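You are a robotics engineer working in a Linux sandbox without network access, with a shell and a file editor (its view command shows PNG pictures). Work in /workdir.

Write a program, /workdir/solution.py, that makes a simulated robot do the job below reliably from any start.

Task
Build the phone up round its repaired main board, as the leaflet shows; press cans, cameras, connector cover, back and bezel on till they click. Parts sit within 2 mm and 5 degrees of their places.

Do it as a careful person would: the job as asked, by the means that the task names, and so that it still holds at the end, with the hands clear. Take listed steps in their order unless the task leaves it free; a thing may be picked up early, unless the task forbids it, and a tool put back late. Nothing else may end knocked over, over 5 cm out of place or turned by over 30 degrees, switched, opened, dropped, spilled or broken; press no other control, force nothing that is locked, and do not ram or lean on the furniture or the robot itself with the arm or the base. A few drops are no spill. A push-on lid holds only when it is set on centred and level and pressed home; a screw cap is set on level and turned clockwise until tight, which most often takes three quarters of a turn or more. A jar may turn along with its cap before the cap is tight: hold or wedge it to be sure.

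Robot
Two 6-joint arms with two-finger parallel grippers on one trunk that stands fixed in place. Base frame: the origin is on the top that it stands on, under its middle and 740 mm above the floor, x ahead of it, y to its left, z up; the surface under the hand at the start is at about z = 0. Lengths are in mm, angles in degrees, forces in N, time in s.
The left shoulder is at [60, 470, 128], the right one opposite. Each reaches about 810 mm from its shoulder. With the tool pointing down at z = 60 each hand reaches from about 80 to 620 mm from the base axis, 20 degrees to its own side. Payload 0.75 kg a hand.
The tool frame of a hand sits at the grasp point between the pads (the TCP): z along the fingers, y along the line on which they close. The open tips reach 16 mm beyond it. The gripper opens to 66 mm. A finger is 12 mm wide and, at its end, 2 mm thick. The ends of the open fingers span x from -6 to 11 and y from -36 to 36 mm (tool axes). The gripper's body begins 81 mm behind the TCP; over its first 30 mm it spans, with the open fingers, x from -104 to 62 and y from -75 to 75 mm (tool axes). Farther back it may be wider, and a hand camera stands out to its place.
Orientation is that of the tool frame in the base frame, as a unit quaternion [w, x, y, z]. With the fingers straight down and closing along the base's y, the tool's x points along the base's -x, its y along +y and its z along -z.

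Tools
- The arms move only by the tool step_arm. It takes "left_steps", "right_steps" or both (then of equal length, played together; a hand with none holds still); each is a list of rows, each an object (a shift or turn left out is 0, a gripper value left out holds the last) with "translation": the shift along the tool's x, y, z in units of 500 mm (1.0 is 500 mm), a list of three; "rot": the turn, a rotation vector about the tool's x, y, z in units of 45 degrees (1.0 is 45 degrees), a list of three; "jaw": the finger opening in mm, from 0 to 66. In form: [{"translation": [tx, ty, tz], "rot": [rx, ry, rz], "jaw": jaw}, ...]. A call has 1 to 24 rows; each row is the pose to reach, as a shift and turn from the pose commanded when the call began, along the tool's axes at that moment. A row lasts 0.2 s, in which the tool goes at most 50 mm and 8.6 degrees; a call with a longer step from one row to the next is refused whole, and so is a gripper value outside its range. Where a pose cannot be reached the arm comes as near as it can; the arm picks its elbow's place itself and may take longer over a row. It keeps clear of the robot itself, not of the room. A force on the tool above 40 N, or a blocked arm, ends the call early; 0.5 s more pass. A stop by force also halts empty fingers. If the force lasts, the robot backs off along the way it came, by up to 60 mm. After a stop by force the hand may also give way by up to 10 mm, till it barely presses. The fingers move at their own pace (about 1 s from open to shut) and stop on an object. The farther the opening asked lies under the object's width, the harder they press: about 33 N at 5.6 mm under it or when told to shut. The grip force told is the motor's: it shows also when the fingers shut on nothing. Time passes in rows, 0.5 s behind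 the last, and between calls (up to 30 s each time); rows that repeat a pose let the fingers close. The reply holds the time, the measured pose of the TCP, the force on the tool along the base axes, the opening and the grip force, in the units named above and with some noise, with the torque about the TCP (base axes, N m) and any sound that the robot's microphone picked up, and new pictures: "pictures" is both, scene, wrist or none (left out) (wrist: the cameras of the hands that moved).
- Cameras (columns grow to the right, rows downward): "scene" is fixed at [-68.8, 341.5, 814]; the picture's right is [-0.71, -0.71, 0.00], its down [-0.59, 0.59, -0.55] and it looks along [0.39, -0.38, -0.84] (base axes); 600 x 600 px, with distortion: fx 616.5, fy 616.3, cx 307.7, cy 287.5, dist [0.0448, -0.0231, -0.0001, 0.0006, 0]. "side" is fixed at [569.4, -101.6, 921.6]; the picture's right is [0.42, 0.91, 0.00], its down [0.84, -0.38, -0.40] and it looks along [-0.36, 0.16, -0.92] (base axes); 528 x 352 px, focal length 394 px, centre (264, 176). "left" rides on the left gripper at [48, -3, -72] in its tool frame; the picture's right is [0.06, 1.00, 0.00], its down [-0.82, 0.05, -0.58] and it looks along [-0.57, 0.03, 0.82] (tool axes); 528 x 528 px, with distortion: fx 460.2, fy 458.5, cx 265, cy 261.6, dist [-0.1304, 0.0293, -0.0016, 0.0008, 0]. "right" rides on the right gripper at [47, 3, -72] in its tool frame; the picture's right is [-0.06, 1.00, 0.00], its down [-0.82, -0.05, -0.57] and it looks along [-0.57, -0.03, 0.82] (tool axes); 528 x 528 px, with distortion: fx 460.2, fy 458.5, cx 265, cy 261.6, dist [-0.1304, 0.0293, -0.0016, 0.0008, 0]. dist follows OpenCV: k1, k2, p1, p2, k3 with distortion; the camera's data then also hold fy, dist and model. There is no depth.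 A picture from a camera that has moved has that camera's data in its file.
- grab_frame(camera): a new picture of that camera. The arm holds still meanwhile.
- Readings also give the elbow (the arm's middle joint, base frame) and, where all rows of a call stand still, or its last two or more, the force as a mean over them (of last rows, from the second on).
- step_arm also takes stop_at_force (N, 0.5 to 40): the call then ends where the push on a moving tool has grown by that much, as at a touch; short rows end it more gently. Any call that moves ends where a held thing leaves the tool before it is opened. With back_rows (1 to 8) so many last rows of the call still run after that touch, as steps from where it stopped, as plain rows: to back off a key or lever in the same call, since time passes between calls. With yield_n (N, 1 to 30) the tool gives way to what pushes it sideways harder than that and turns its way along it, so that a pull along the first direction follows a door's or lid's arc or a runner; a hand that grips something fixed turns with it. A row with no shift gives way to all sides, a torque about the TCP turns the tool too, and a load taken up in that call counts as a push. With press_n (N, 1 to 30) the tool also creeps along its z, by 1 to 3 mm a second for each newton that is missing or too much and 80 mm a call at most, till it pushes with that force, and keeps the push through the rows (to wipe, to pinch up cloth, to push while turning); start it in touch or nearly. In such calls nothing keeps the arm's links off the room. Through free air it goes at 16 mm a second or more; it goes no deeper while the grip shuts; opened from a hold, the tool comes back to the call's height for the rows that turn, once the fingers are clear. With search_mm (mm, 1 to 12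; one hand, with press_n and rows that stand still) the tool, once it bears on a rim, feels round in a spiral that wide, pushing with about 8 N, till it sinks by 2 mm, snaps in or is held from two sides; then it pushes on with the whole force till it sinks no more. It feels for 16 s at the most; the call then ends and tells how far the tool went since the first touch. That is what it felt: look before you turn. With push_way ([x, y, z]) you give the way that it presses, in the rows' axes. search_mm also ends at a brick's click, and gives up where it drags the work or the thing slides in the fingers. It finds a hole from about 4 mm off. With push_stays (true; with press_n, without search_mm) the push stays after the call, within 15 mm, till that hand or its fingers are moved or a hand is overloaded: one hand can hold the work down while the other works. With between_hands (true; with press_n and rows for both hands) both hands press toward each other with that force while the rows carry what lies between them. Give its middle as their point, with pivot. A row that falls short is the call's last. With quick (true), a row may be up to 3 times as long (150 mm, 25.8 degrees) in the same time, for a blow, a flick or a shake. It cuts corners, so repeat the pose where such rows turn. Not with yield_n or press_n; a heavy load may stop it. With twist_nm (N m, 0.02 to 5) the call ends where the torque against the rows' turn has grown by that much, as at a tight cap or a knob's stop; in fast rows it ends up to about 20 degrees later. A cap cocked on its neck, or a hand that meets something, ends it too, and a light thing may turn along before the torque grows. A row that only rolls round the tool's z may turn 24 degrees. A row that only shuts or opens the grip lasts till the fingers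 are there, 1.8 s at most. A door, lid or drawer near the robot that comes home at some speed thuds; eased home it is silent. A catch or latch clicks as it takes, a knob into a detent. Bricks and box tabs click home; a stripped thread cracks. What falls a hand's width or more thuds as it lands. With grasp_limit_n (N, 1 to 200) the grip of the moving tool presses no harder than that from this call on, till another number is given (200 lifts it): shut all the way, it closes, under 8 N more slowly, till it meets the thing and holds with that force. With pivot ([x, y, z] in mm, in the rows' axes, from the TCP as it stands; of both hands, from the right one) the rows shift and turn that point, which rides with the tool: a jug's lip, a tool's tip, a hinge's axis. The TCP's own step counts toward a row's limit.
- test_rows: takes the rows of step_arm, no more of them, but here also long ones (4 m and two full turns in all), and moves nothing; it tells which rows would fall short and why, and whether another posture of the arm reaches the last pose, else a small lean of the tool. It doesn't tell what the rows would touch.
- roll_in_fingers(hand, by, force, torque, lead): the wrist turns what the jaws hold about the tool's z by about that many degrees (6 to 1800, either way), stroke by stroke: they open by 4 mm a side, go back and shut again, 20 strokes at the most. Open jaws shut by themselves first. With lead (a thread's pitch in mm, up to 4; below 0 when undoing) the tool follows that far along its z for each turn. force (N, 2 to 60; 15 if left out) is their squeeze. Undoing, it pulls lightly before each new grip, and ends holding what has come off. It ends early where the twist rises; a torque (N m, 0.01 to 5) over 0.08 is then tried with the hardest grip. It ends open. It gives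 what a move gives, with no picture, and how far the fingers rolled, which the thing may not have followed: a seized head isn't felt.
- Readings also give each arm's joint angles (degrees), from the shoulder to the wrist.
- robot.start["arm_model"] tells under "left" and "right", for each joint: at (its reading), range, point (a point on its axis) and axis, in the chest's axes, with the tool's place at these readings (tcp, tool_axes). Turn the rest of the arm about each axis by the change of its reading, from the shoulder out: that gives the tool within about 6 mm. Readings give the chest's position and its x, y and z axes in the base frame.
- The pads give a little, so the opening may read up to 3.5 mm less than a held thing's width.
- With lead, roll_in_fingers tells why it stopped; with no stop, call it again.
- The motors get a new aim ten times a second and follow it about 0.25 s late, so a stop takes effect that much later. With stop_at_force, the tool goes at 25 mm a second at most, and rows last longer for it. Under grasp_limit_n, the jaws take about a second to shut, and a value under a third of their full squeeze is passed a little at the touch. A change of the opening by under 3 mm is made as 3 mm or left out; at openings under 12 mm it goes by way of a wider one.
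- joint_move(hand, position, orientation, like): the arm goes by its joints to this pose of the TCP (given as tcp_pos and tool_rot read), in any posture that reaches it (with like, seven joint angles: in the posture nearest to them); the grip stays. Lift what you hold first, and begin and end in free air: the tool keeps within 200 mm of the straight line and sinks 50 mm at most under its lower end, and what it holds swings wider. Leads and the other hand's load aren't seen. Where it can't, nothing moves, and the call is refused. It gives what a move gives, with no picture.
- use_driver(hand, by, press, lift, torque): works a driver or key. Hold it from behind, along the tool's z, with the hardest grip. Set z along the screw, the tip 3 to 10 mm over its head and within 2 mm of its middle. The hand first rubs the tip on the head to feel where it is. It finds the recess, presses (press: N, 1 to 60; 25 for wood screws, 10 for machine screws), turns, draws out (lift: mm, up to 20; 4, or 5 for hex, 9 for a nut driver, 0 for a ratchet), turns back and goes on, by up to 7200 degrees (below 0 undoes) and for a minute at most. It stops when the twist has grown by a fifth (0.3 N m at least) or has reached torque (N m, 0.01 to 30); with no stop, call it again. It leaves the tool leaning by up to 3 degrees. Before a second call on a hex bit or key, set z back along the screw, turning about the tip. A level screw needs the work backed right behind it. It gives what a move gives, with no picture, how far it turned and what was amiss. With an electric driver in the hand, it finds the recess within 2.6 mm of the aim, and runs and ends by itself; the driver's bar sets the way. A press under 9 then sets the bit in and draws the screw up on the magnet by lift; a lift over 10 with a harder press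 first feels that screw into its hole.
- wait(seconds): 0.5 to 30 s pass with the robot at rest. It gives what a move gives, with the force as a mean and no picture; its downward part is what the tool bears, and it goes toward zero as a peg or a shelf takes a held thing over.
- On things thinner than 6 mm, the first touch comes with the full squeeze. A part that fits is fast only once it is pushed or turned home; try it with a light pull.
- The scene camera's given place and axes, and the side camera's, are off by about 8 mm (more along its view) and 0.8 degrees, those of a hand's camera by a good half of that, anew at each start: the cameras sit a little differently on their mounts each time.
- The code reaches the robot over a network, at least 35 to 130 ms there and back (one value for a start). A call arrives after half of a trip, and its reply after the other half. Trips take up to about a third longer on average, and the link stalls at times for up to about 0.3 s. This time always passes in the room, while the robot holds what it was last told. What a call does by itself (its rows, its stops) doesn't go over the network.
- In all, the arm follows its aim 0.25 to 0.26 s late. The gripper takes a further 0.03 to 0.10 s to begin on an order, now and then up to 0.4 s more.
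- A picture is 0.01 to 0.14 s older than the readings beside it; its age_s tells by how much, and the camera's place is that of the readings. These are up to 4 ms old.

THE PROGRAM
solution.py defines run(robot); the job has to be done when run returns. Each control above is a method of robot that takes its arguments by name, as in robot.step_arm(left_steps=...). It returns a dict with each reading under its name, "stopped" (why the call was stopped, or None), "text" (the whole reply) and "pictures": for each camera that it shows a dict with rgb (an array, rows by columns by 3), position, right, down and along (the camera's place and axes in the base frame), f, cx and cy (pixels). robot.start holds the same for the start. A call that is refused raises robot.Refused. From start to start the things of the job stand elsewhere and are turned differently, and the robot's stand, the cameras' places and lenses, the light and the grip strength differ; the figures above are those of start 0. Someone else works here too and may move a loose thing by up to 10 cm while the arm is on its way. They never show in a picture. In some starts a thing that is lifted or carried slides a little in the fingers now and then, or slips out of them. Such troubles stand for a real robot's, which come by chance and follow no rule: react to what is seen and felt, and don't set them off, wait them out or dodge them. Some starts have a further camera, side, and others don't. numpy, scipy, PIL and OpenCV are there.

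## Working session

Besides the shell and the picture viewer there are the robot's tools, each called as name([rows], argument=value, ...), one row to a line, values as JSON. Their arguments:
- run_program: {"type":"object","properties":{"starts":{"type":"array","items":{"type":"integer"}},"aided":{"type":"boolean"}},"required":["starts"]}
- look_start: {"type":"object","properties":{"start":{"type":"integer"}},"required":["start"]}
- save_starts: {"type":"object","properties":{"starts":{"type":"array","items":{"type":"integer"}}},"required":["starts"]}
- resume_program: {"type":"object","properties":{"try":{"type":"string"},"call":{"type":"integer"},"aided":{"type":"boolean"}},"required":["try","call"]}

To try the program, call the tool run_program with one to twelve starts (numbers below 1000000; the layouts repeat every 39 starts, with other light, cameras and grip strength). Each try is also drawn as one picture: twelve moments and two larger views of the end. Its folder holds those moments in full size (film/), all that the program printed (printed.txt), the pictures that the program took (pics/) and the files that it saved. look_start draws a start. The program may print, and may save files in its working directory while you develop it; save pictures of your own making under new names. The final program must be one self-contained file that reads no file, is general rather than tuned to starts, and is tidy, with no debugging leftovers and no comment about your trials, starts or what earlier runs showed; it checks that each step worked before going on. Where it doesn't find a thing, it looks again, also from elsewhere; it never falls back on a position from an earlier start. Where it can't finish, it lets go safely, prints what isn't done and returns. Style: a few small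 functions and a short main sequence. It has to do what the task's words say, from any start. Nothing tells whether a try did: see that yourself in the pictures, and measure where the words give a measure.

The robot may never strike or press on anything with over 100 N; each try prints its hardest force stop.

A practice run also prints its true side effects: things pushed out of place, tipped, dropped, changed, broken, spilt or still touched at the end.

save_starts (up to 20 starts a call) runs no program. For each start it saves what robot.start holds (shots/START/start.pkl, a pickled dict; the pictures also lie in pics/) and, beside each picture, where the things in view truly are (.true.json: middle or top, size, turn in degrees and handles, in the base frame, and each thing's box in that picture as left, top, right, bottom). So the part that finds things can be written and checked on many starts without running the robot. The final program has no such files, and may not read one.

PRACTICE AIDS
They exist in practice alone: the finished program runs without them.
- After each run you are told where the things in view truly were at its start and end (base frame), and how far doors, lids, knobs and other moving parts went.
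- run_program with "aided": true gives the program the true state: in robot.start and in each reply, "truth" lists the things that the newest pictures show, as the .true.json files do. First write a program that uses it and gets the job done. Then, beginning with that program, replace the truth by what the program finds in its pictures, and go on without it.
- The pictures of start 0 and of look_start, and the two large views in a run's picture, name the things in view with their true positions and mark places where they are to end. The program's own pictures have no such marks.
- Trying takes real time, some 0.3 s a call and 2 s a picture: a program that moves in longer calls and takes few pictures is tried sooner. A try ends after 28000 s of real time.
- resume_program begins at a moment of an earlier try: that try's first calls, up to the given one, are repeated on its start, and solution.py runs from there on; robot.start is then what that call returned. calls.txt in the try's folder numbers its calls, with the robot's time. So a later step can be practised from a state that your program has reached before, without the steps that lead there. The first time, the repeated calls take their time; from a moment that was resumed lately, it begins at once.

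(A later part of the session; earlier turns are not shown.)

run_program(starts=[0,12,14,31,4,49,54,45])

```text
start 0: the program ran to its end; ended at 50 s after 27 calls; force stops 0; side effects: none; picture: runs/043_start0/film.png
truly, at the start (base frame, mm): repaired main board middle [275.0, 220.0, 16.0], turned -103.0 degrees; phone earpiece middle [374.0, 113.0, 15.0], turned -103.0 degrees; coin motor middle [258.0, 142.0, 15.0], turned -103.0 degrees; loudspeaker box middle [447.0, 187.0, 16.0], turned -103.0 degrees; small charging board middle [432.0, 119.0, 15.0], turned -103.0 degrees; flat phone battery middle [218.0, -147.0, 15.0], turned -110.0 degrees; charging coil plate middle [293.0, -174.0, 13.0], turned -110.0 degrees; sim card carrier middle [377.0, -191.0, 15.0], turned -110.0 degrees; large shield can middle [341.0, 216.0, 14.0], turned -103.0 degrees; small shield can middle [331.0, 172.0, 14.0], turned -103.0 degrees; connector cover middle [321.0, 125.0, 14.0], turned -103.0 degrees; large camera middle [395.0, 204.0, 15.0], turned -103.0 degrees; small camera middle [385.0, 160.0, 15.0], turned -103.0 degrees; teal phone back middle [233.0, -253.0, 14.0], turned -110.0 degrees; camera bezel middle [358.0, -261.0, 14.0], turned -110.0 degrees; open phone frame middle [358.0, 0.0, 27.0], turned -90.0 degrees
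truly, at the end (base frame, mm): repaired main board middle [275.0, 220.0, 16.0], turned -103.0 degrees; phone earpiece middle [374.0, 113.0, 15.0], turned -103.0 degrees; coin motor middle [258.0, 142.0, 15.0], turned -103.0 degrees; loudspeaker box middle [447.0, 187.0, 16.0], turned -103.0 degrees; small charging board middle [432.0, 119.0, 15.0], turned -103.0 degrees; flat phone battery middle [218.0, -147.0, 15.0], turned -110.0 degrees; charging coil plate middle [294.0, -176.0, 13.0], turned -111.0 degrees; sim card carrier middle [377.0, -191.0, 15.0], turned -110.0 degrees; large shield can middle [341.0, 216.0, 14.0], turned -103.0 degrees; small shield can middle [331.0, 172.0, 14.0], turned -103.0 degrees; connector cover middle [321.0, 125.0, 14.0], turned -103.0 degrees; large camera middle [395.0, 204.0, 15.0], turned -103.0 degrees; small camera middle [385.0, 160.0, 15.0], turned -103.0 degrees; teal phone back middle [233.0, -253.0, 14.0], turned -110.0 degrees; camera bezel middle [358.0, -261.0, 14.0], turned -110.0 degrees; wide parts board middle [276.0, -221.0, 7.0], turned -110.0 degrees
Traceback (most recent call last):
  File "solution.py", line 1525, in run
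    pick(b,part,grip); near=above(w.at(arm.tips),8); far=flat(*(np.array([290,-60])-near[:2,3]))@near; zs=[]
    ~~~~^^^^^^^^^^^^^
  File "solution.py", line 1488, in g
    r=f(b,*a,**k); after(b,r,*a); return r
  File "solution.py", line 1161, in pick
    rise(arm, 28)
    ~~~~^^^^^^^^^
  File "solution.py", line 1140, in rise
    arm.go(above(arm.world.at(arm.tips), height), pace=8)
    ~~~~~~^^^^^^^^^^^^^^^^^^^^^^^^^^^^^^^^^^^^^^^^^^^^^^^
  File "solution.py", line 665, in go
    self.play(stations + [stations[-1], q], pace)
    ~~~~~~~~~^^^^^^^^^^^^^^^^^^^^^^^^^^^^^^^^^^^^
  File "solution.py", line 642, in play
    self.arrive(aims[-1], self.robot.step_arm(**{self.side + "_steps": rows}, **options))
    ~~~~~~~~~~~^^^^^^^^^^^^^^^^^^^^^^^^^^^^^^^^^^^^^^^^^^^^^^^^^^^^^^^^^^^^^^^^^^^^^^^^^^
  File "solution.py", line 1461, in _ar
    try: _arr(self,aim,reply)
         ~~~~^^^^^^^^^^^^^^^^
  File "solution.py", line 624, in arrive
    raise Trouble(reply["stopped"].split(";")[0])
<run_path>.Trouble: stopped in row 8 (right hand): the held thing left the tool

During handling of the above exception, another exception occurred:

Traceback (most recent call last):
  File "solution.py", line 1477, in go
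    try: run(robot)
         ~~~^^^^^^^
  File "solution.py", line 1532, in run
    print('LOST',name,'t=%.0f'%now(b),e,np.round(zs,1))
                                                 ^^
UnboundLocalError: cannot access local variable 'zs' where it is not associated with a value

start 12: the program ran to its end; ended at 73 s after 44 calls; force stops 0; side effects: none; picture: runs/043_start12/film.png
truly, at the start (base frame, mm): repaired main board middle [213.0, 243.0, 16.0], turned -105.0 degrees; phone earpiece middle [308.0, 132.0, 15.0], turned -105.0 degrees; coin motor middle [192.0, 166.0, 15.0], turned -105.0 degrees; loudspeaker box middle [383.0, 204.0, 16.0], turned -105.0 degrees; small charging board middle [366.0, 136.0, 15.0], turned -105.0 degrees; flat phone battery middle [181.0, -140.0, 15.0], turned -81.0 degrees; charging coil plate middle [260.0, -127.0, 13.0], turned -81.0 degrees; sim card carrier middle [342.0, -102.0, 15.0], turned -81.0 degrees; large shield can middle [278.0, 236.0, 14.0], turned -105.0 degrees; small shield can middle [267.0, 193.0, 14.0], turned -105.0 degrees; connector cover middle [255.0, 146.0, 14.0], turned -105.0 degrees; large camera middle [331.0, 222.0, 15.0], turned -105.0 degrees; small camera middle [320.0, 179.0, 15.0], turned -105.0 degrees; teal phone back middle [245.0, -226.0, 14.0], turned -81.0 degrees; camera bezel middle [358.0, -172.0, 14.0], turned -81.0 degrees; open phone frame middle [358.0, 0.0, 27.0], turned -90.0 degrees
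truly, at the end (base frame, mm): repaired main board middle [213.0, 243.0, 16.0], turned -105.0 degrees; phone earpiece middle [308.0, 132.0, 15.0], turned -105.0 degrees; coin motor middle [192.0, 166.0, 15.0], turned -105.0 degrees; loudspeaker box middle [383.0, 204.0, 16.0], turned -105.0 degrees; small charging board middle [366.0, 136.0, 15.0], turned -105.0 degrees; flat phone battery middle [181.0, -140.0, 15.0], turned -81.0 degrees; charging coil plate middle [264.0, -90.0, 8.0], turned -85.0 degrees; sim card carrier middle [342.0, -101.0, 15.0], turned -81.0 degrees; large shield can middle [278.0, 236.0, 14.0], turned -105.0 degrees; small shield can middle [267.0, 193.0, 14.0], turned -105.0 degrees; connector cover middle [255.0, 146.0, 14.0], turned -105.0 degrees; large camera middle [331.0, 222.0, 15.0], turned -105.0 degrees; small camera middle [320.0, 179.0, 15.0], turned -105.0 degrees; teal phone back middle [245.0, -226.0, 14.0], turned -81.0 degrees; camera bezel middle [358.0, -172.0, 14.0], turned -81.0 degrees; wide parts board middle [268.0, -176.0, 7.0], turned -81.0 degrees
LOST coil plate t=73 stopped in row 7 (right hand): the held thing left the tool [-0.4 -0.3 -0.3 -0.3 -0.3 -0.3 -0.3]

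start 14: the program ran to its end; ended at 666 s after 395 calls; force stops 0; side effects: none; picture: runs/043_start14/film.png
truly, at the start (base frame, mm): repaired main board middle [287.0, 202.0, 16.0], turned -91.0 degrees; phone earpiece middle [405.0, 116.0, 15.0], turned -91.0 degrees; coin motor middle [285.0, 122.0, 15.0], turned -91.0 degrees; loudspeaker box middle [462.0, 202.0, 16.0], turned -91.0 degrees; small charging board middle [460.0, 132.0, 15.0], turned -91.0 degrees; flat phone battery middle [230.0, -252.0, 15.0], turned -63.0 degrees; charging coil plate middle [302.0, -216.0, 13.0], turned -63.0 degrees; sim card carrier middle [372.0, -167.0, 15.0], turned -63.0 degrees; large shield can middle [352.0, 210.0, 14.0], turned -91.0 degrees; small shield can middle [351.0, 165.0, 14.0], turned -91.0 degrees; connector cover middle [350.0, 117.0, 14.0], turned -91.0 degrees; large camera middle [407.0, 209.0, 15.0], turned -91.0 degrees; small camera middle [406.0, 164.0, 15.0], turned -91.0 degrees; teal phone back middle [317.0, -314.0, 14.0], turned -63.0 degrees; camera bezel middle [409.0, -230.0, 14.0], turned -63.0 degrees; open phone frame middle [358.0, -50.0, 27.0], turned -90.0 degrees
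truly, at the end (base frame, mm): repaired main board middle [287.0, 202.0, 16.0], turned -91.0 degrees; phone earpiece middle [405.0, 116.0, 15.0], turned -91.0 degrees; coin motor middle [285.0, 122.0, 15.0], turned -91.0 degrees; loudspeaker box middle [462.0, 202.0, 16.0], turned -91.0 degrees; small charging board middle [460.0, 132.0, 15.0], turned -91.0 degrees; flat phone battery middle [230.0, -252.0, 15.0], turned -63.0 degrees; charging coil plate middle [302.0, -216.0, 13.0], turned -63.0 degrees; sim card carrier middle [372.0, -167.0, 15.0], turned -63.0 degrees; large shield can middle [352.0, 210.0, 14.0], turned -91.0 degrees; small shield can middle [351.0, 165.0, 14.0], turned -91.0 degrees; connector cover middle [350.0, 117.0, 14.0], turned -91.0 degrees; large camera middle [407.0, 209.0, 15.0], turned -91.0 degrees; small camera middle [406.0, 164.0, 15.0], turned -91.0 degrees; teal phone back middle [317.0, -314.0, 14.0], turned -63.0 degrees; camera bezel middle [409.0, -229.0, 14.0], turned -63.0 degrees; wide parts board middle [324.0, -261.0, 7.0], turned -63.0 degrees
coil plate t=85 [-7.  -7.  -7.  -7.  -7.1 -7.  -7.1 -7. ] [ 0.36 -0.05 -0.15]
BAD placed coil plate on right mat [ 0.1  -0.2   0.   -0.18  0.12  0.02]
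back t=152 [-6.4 -6.4 -2.3] [ 0.14 -0.31 -0.15]
BAD placed back on right mat [-0.17 -0.    0.25 -0.15  0.09 -0.08]
coil plate t=231 [-6.8 -6.8 -6.8 -6.8 -6.8 -6.8 -6.8 -6.8] [ 0.55 -0.07  0.18]
BAD placed coil plate on right mat [ 0.2  -0.32 -0.19 -0.2   0.07 -0.02]
back t=321 [-6.1 -6.1 -6.1 -6.1 -6.1 -6.1 -6.1 -6.1] [ 0.07 -0.34  0.18]
BAD placed back on right mat [ 0.09 -0.25  0.16 -0.11  0.25  0.08]
coil plate t=380 [-7. -7. -2.] [0.3  0.18 0.02]
BAD placed coil plate on right mat [ 0.   -0.12 -0.02 -0.21  0.05 -0.11]
back t=472 [-6.3 -6.3 -6.3 -6.3 -6.3 -6.3 -6.3 -6.3] [-0.08 -0.21 -0.04]
BAD placed back on right mat [-0.12 -0.18  0.09 -0.01  0.23  0.15]
coil plate t=553 [-6.9 -6.9 -6.9 -6.9 -6.9 -6.9 -6.9 -6.9] [ 1.02 -0.33 -0.12]
BAD placed coil plate on right mat [-0.02 -0.02 -0.32 -0.25 -0.01  0.26]
back t=646 [-6.4 -6.4 -6.4 -6.4 -6.4 -6.4 -6.4 -6.4] [-0.02 -0.26 -0.01]
BAD placed back on right mat [ 0.2   0.07  0.04 -0.    0.2   0.07]

start 31: the program ran to its end; ended at 713 s after 431 calls; force stops 0; side effects: none; picture: runs/043_start31/film.png
truly, at the start (base frame, mm): repaired main board middle [180.0, 137.0, 16.0], turned -69.0 degrees; phone earpiece middle [322.0, 102.0, 15.0], turned -69.0 degrees; coin motor middle [209.0, 62.0, 15.0], turned -69.0 degrees; loudspeaker box middle [342.0, 204.0, 16.0], turned -69.0 degrees; small charging board middle [367.0, 139.0, 15.0], turned -69.0 degrees; flat phone battery middle [225.0, -228.0, 15.0], turned -78.0 degrees; charging coil plate middle [303.0, -211.0, 13.0], turned -78.0 degrees; sim card carrier middle [383.0, -181.0, 15.0], turned -78.0 degrees; large shield can middle [237.0, 169.0, 14.0], turned -69.0 degrees; small shield can middle [253.0, 127.0, 14.0],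 turned -69.0 degrees; connector cover middle [270.0, 83.0, 14.0], turned -69.0 degrees; large camera middle [288.0, 189.0, 15.0], turned -69.0 degrees; small camera middle [305.0, 147.0, 15.0], turned -69.0 degrees; teal phone back middle [294.0, -310.0, 14.0], turned -78.0 degrees; camera bezel middle [404.0, -250.0, 14.0], turned -78.0 degrees; open phone frame middle [308.0, -50.0, 27.0], turned -90.0 degrees
truly, at the end (base frame, mm): repaired main board middle [180.0, 137.0, 16.0], turned -69.0 degrees; phone earpiece middle [322.0, 102.0, 15.0], turned -69.0 degrees; coin motor middle [209.0, 62.0, 15.0], turned -69.0 degrees; loudspeaker box middle [342.0, 204.0, 16.0], turned -69.0 degrees; small charging board middle [367.0, 139.0, 15.0], turned -69.0 degrees; flat phone battery middle [225.0, -228.0, 15.0], turned -78.0 degrees; charging coil plate middle [303.0, -211.0, 13.0], turned -78.0 degrees; sim card carrier middle [383.0, -181.0, 15.0], turned -78.0 degrees; large shield can middle [237.0, 169.0, 14.0], turned -69.0 degrees; small shield can middle [253.0, 127.0, 14.0], turned -69.0 degrees; connector cover middle [270.0, 83.0, 14.0], turned -69.0 degrees; large camera middle [288.0, 189.0, 15.0], turned -69.0 degrees; small camera middle [305.0, 147.0, 15.0], turned -69.0 degrees; teal phone back middle [294.0, -310.0, 14.0], turned -78.0 degrees; camera bezel middle [403.0, -250.0, 14.0], turned -78.0 degrees; wide parts board middle [313.0, -260.0, 7.0], turned -78.0 degrees
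coil plate t=81 [-1.4 -1.3 -1.3 -1.3 -1.3 -1.3 -1.3 -1.3] [-0.21 -0.34 -0.11]
BAD placed coil plate on right mat [ 0.32 -0.25 -0.14  0.09  0.12  0.05]
back t=144 [-6.4 -3.8] [-0.03 -0.18 -0.23]
BAD placed back on right mat [ 0.26 -0.36  0.26 -0.12  0.26  0.04]
coil plate t=227 [-7.2 -7.2 -7.2 -7.1 -7.1 -7.1 -7.1 -7.1] [ 0.66 -0.43 -0.12]
BAD placed coil plate on right mat [ 0.23  0.19  0.07 -0.05  0.19  0.13]
back t=334 [-2.8 -2.8 -2.8 -2.8 -2.8 -2.8 -2.8 -2.8] [-1.07 -0.45 -0.23]
BAD placed back on right mat [ 0.12  0.19  0.21 -0.12  0.29  0.13]
coil plate t=425 [-6.9 -6.9 -6.9 -6.9 -6.9 -6.9 -6.9 -6.9] [ 0.83 -0.4  -0.16]
BAD placed coil plate on right mat [ 0.2  -1.3  -0.02 -0.11  0.16 -0.17]
back t=513 [-1.3 -1.2 -1.2 -1.2 -1.2 -1.2 -1.2 -1.2] [-0.11 -0.5  -0.11]
BAD placed back on right mat [ 0.15  0.21  0.16 -0.1   0.1   0.02]
coil plate t=599 [-6.8 -6.8 -6.8 -6.8 -6.8 -6.8 -6.8 -6.8] [ 0.32 -0.34 -0.2 ]
BAD placed coil plate on right mat [ 0.1  -0.02  0.03 -0.11  0.23 -0.06]
back t=693 [-6.2 -6.2 -6.2 -6.2 -6.2 -6.2 -6.2 -2.1] [-0.1  -0.67 -0.14]
BAD placed back on right mat [ 0.18 -0.01  0.2  -0.15  0.08  0.04]

start 4: the program ran to its end; ended at 463 s after 287 calls; force stops 0; side effects: none; picture: runs/043_start4/film.png
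truly, at the start (base frame, mm): repaired main board middle [163.0, 141.0, 16.0], turned -78.0 degrees; phone earpiece middle [298.0, 85.0, 15.0], turned -78.0 degrees; coin motor middle [180.0, 63.0, 15.0], turned -78.0 degrees; loudspeaker box middle [333.0, 183.0, 16.0], turned -78.0 degrees; small charging board middle [348.0, 114.0, 15.0], turned -78.0 degrees; flat phone battery middle [164.0, -175.0, 15.0], turned -87.0 degrees; charging coil plate middle [244.0, -171.0, 13.0], turned -87.0 degrees; sim card carrier middle [328.0, -155.0, 15.0], turned -87.0 degrees; large shield can middle [225.0, 164.0, 14.0], turned -78.0 degrees; small shield can middle [234.0, 120.0, 14.0], turned -78.0 degrees; connector cover middle [244.0, 73.0, 14.0], turned -78.0 degrees; large camera middle [278.0, 176.0, 15.0], turned -78.0 degrees; small camera middle [288.0, 132.0, 15.0], turned -78.0 degrees; teal phone back middle [219.0, -267.0, 14.0], turned -87.0 degrees; camera bezel middle [337.0, -227.0, 14.0], turned -87.0 degrees; open phone frame middle [308.0, -50.0, 27.0], turned -90.0 degrees
truly, at the end (base frame, mm): repaired main board middle [163.0, 141.0, 16.0], turned -78.0 degrees; coin motor middle [180.0, 63.0, 15.0], turned -78.0 degrees; loudspeaker box middle [333.0, 183.0, 16.0], turned -78.0 degrees; small charging board middle [348.0, 114.0, 15.0], turned -78.0 degrees; flat phone battery middle [164.0, -175.0, 15.0], turned -87.0 degrees; charging coil plate middle [244.0, -171.0, 13.0], turned -87.0 degrees; sim card carrier middle [328.0, -155.0, 15.0], turned -87.0 degrees; large shield can middle [225.0, 164.0, 14.0], turned -78.0 degrees; small shield can middle [234.0, 120.0, 14.0], turned -78.0 degrees; connector cover middle [244.0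, 73.0, 14.0], turned -78.0 degrees; large camera middle [278.0, 176.0, 15.0], turned -78.0 degrees; teal phone back middle [218.0, -267.0, 14.0], turned -88.0 degrees; camera bezel middle [337.0, -227.0, 14.0], turned -87.0 degrees; wide parts board middle [246.0, -221.0, 7.0], turned -87.0 degrees; open phone frame middle [308.0, -50.0, 27.0], turned -90.0 degrees; black spacer middle [293.0, -527.0, 10.0], turned -90.0 degrees
coil plate t=81 [-6.6 -6.6 -6.6 -6.6 -6.6 -6.6 -6.6 -6.6] [ 0.39 -0.32  0.04]
BAD placed coil plate on right mat [ 0.11  0.16 -0.04  0.06  0.05  0.07]
back t=170 [-6.3 -6.3 -6.3 -6.3 -6.3 -6.3 -6.3 -6.3] [ 0.26  0.18 -0.15]
BAD placed back on right mat [ 0.11 -0.18  0.12 -0.17  0.09 -0.16]
coil plate t=256 [-6.7 -6.7 -6.7 -6.7 -6.7 -6.7 -6.7 -6.7] [ 0.36 -0.01 -0.03]
BAD placed coil plate on right mat [ 0.08  0.16 -0.06  0.03  0.1  -0.07]
back t=325 [-6.3 -1.6] [ 0.13 -0.   -0.12]
BAD placed back on right mat [ 0.07  0.24  0.34 -0.29  0.15  0.06]
coil plate t=404 [-6.9 -6.9 -6.9 -6.9 -6.9 -6.9 -2.1] [ 0.11 -0.14  0.01]
BAD placed coil plate on right mat [-0.08 -0.15  0.13 -0.03  0.09  0.02]
LOST back t=463 stopped in row 8 (right hand): the held thing left the tool [-6.9 -6.9 -6.9 -6.9 -6.9 -6.9 -2.1]

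start 49: the program ran to its end; ended at 74 s after 43 calls; force stops 0; side effects: none; picture: runs/043_start49/film.png
truly, at the start (base frame, mm): repaired main board middle [238.0, 176.0, 16.0], turned -78.0 degrees; phone earpiece middle [373.0, 120.0, 15.0], turned -78.0 degrees; coin motor middle [255.0, 98.0, 15.0], turned -78.0 degrees; loudspeaker box middle [408.0, 217.0, 16.0], turned -78.0 degrees; small charging board middle [423.0, 149.0, 15.0], turned -78.0 degrees; flat phone battery middle [246.0, -150.0, 15.0], turned -82.0 degrees; charging coil plate middle [325.0, -139.0, 13.0], turned -82.0 degrees; sim card carrier middle [408.0, -116.0, 15.0], turned -82.0 degrees; large shield can middle [300.0, 199.0, 14.0], turned -78.0 degrees; small shield can middle [309.0, 155.0, 14.0], turned -78.0 degrees; connector cover middle [319.0, 108.0, 14.0], turned -78.0 degrees; large camera middle [353.0, 211.0, 15.0], turned -78.0 degrees; small camera middle [363.0, 167.0, 15.0], turned -78.0 degrees; teal phone back middle [308.0, -238.0, 14.0], turned -82.0 degrees; camera bezel middle [422.0, -187.0, 14.0], turned -82.0 degrees; open phone frame middle [358.0, 0.0, 27.0], turned -90.0 degrees
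truly, at the end (base frame, mm): repaired main board middle [238.0, 176.0, 16.0], turned -78.0 degrees; phone earpiece middle [373.0, 120.0, 15.0], turned -78.0 degrees; coin motor middle [255.0, 98.0, 15.0], turned -78.0 degrees; loudspeaker box middle [408.0, 217.0, 16.0], turned -78.0 degrees; small charging board middle [423.0, 149.0, 15.0], turned -78.0 degrees; flat phone battery middle [246.0, -150.0, 15.0], turned -82.0 degrees; charging coil plate middle [297.0, -75.0, 7.0], turned -82.0 degrees; sim card carrier middle [408.0, -116.0, 15.0], turned -82.0 degrees; large shield can middle [300.0, 199.0, 14.0], turned -78.0 degrees; small shield can middle [309.0, 155.0, 14.0], turned -78.0 degrees; connector cover middle [319.0, 108.0, 14.0], turned -78.0 degrees; large camera middle [353.0, 211.0, 15.0], turned -78.0 degrees; small camera middle [363.0, 167.0, 15.0], turned -78.0 degrees; teal phone back middle [308.0, -238.0, 14.0], turned -82.0 degrees; camera bezel middle [422.0, -187.0, 14.0], turned -82.0 degrees; open phone frame middle [358.0, 0.0, 27.0], turned -90.0 degrees
LOST coil plate t=74 stopped in row 8 (right hand): the held thing left the tool [-6.8 -6.8 -6.8 -6.8 -6.8 -6.8]

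start 54: the program ran to its end; ended at 248 s after 156 calls; force stops 0; side effects: none; picture: runs/043_start54/film.png
truly, at the start (base frame, mm): repaired main board middle [196.0, 154.0, 16.0], turned -70.0 degrees; phone earpiece middle [337.0, 118.0, 15.0], turned -70.0 degrees; coin motor middle [224.0, 79.0, 15.0], turned -70.0 degrees; loudspeaker box middle [358.0, 220.0, 16.0], turned -70.0 degrees; small charging board middle [383.0, 154.0, 15.0], turned -70.0 degrees; flat phone battery middle [230.0, -158.0, 15.0], turned -96.0 degrees; charging coil plate middle [309.0, -167.0, 13.0], turned -96.0 degrees; sim card carrier middle [395.0, -165.0, 15.0], turned -96.0 degrees; large shield can middle [254.0, 186.0, 14.0], turned -70.0 degrees; small shield can middle [269.0, 144.0, 14.0], turned -70.0 degrees; connector cover middle [286.0, 99.0, 14.0], turned -70.0 degrees; large camera middle [305.0, 205.0, 15.0], turned -70.0 degrees; small camera middle [321.0, 163.0, 15.0], turned -70.0 degrees; teal phone back middle [269.0, -258.0, 14.0], turned -96.0 degrees; camera bezel middle [392.0, -237.0, 14.0], turned -96.0 degrees; open phone frame middle [308.0, -50.0, 27.0], turned -90.0 degrees
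truly, at the end (base frame, mm): repaired main board middle [196.0, 154.0, 16.0], turned -70.0 degrees; phone earpiece middle [337.0, 118.0, 15.0], turned -70.0 degrees; coin motor middle [224.0, 79.0, 15.0], turned -70.0 degrees; loudspeaker box middle [358.0, 220.0, 16.0], turned -70.0 degrees; small charging board middle [383.0, 154.0, 15.0], turned -70.0 degrees; flat phone battery middle [230.0, -158.0, 15.0], turned -96.0 degrees; charging coil plate middle [312.0, -155.0, 13.0], turned -96.0 degrees; sim card carrier middle [395.0, -165.0, 15.0], turned -96.0 degrees; large shield can middle [254.0, 186.0, 14.0], turned -70.0 degrees; small shield can middle [269.0, 144.0, 14.0], turned -70.0 degrees; connector cover middle [286.0, 99.0, 14.0], turned -70.0 degrees; large camera middle [305.0, 205.0, 15.0], turned -70.0 degrees; small camera middle [321.0, 163.0, 15.0], turned -70.0 degrees; teal phone back middle [269.0, -258.0, 14.0], turned -96.0 degrees; camera bezel middle [392.0, -237.0, 14.0], turned -96.0 degrees; wide parts board middle [304.0, -217.0, 7.0], turned -96.0 degrees
coil plate t=82 [-6.6 -6.6 -6.6 -6.6 -6.6 -6.6 -6.6 -6.6] [ 0.15 -0.14 -0.09]
BAD placed coil plate on right mat [ 0.03 -0.15 -0.01  0.09 -0.06  0.05]
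back t=162 [-6.3 -6.3 -6.3 -6.3 -6.3 -6.3 -6.4 -6.4] [-0.15 -0.22  0.06]
BAD placed back on right mat [-0.28 -0.09  0.24 -0.2   0.02 -0.04]
LOST coil plate t=248 stopped in row 11 (right hand): the held thing left the tool [-7. -7. -7. -7. -7. -7. -7.]

start 45: the program ran to its end; ended at 621 s after 358 calls; force stops 0; side effects: none; picture: runs/043_start45/film.png
truly, at the start (base frame, mm): repaired main board middle [180.0, 167.0, 16.0], turned -82.0 degrees; phone earpiece middle [310.0, 101.0, 15.0], turned -82.0 degrees; coin motor middle [190.0, 88.0, 15.0], turned -82.0 degrees; loudspeaker box middle [352.0, 195.0, 16.0], turned -82.0 degrees; small charging board middle [362.0, 126.0, 15.0], turned -82.0 degrees; flat phone battery middle [158.0, -258.0, 15.0], turned -72.0 degrees; charging coil plate middle [234.0, -234.0, 13.0], turned -72.0 degrees; sim card carrier middle [312.0, -197.0, 15.0], turned -72.0 degrees; large shield can middle [243.0, 185.0, 14.0], turned -82.0 degrees; small shield can middle [249.0, 141.0, 14.0], turned -82.0 degrees; connector cover middle [255.0, 93.0, 14.0], turned -82.0 degrees; large camera middle [297.0, 193.0, 15.0], turned -82.0 degrees; small camera middle [303.0, 148.0, 15.0], turned -82.0 degrees; teal phone back middle [235.0, -334.0, 14.0], turned -72.0 degrees; camera bezel middle [338.0, -264.0, 14.0], turned -72.0 degrees; open phone frame middle [308.0, -50.0, 27.0], turned -90.0 degrees
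truly, at the end (base frame, mm): repaired main board middle [180.0, 167.0, 16.0], turned -82.0 degrees; phone earpiece middle [310.0, 101.0, 15.0], turned -82.0 degrees; coin motor middle [190.0, 88.0, 15.0], turned -82.0 degrees; loudspeaker box middle [352.0, 195.0, 16.0], turned -82.0 degrees; small charging board middle [362.0, 126.0, 15.0], turned -82.0 degrees; flat phone battery middle [158.0, -258.0, 15.0], turned -72.0 degrees; charging coil plate middle [234.0, -235.0, 13.0], turned -72.0 degrees; sim card carrier middle [312.0, -197.0, 15.0], turned -72.0 degrees; large shield can middle [243.0, 185.0, 14.0], turned -82.0 degrees; small shield can middle [249.0, 141.0, 14.0], turned -82.0 degrees; connector cover middle [255.0, 93.0, 14.0], turned -82.0 degrees; large camera middle [297.0, 193.0, 15.0], turned -82.0 degrees; small camera middle [303.0, 148.0, 15.0], turned -82.0 degrees; teal phone back middle [242.0, -299.0, 12.0], turned -73.0 degrees; camera bezel middle [338.0, -264.0, 14.0], turned -72.0 degrees; wide parts board middle [250.0, -282.0, 7.0], turned -72.0 degrees
coil plate t=56 [-6.7 -3.4] [ 0.1  -0.18 -0.03]
BAD placed coil plate on right mat [ 0.27  0.03  0.04  0.05 -0.04 -0.14]
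back t=126 [-6.6 -6.7 -6.7 -1. ] [ 0.13 -0.59  0.12]
BAD placed back on right mat [ 0.05 -0.05  0.22 -0.05  0.14 -0.08]
coil plate t=193 [-7.1 -7.1 -3.1] [0.47 0.13 0.07]
BAD placed coil plate on right mat [ 0.26  0.03  0.06 -0.03  0.07 -0.11]
back t=285 [-7. -7. -7. -7. -7. -7. -7. -7.] [-0.02 -0.02 -0.21]
BAD placed back on right mat [-0.08  0.18  0.21 -0.12  0.16  0.03]
coil plate t=354 [-7.1 -7.1 -1.7] [ 0.08 -0.24  0.11]
BAD placed coil plate on right mat [-0.19  0.09 -0.11  0.04  0.08  0.06]
back t=451 [-6.7 -6.6 -6.7 -6.7 -6.7 -6.7 -1.8] [-0.06 -0.13 -0.05]
BAD placed back on right mat [ 0.13  0.01  0.4  -0.16  0.11  0.11]
coil plate t=543 [-6.8 -6.8 -6.8 -6.8 -6.8 -6.8 -6.8 -6.8] [ 0.32 -0.13 -0.3 ]
BAD placed coil plate on right mat [ 0.07 -0.12 -0.03 -0.1   0.05  0.13]
LOST back t=621 stopped in row 6 (right hand): the held thing left the tool [-1.3 -1.3 -1.3 -1.2]
```

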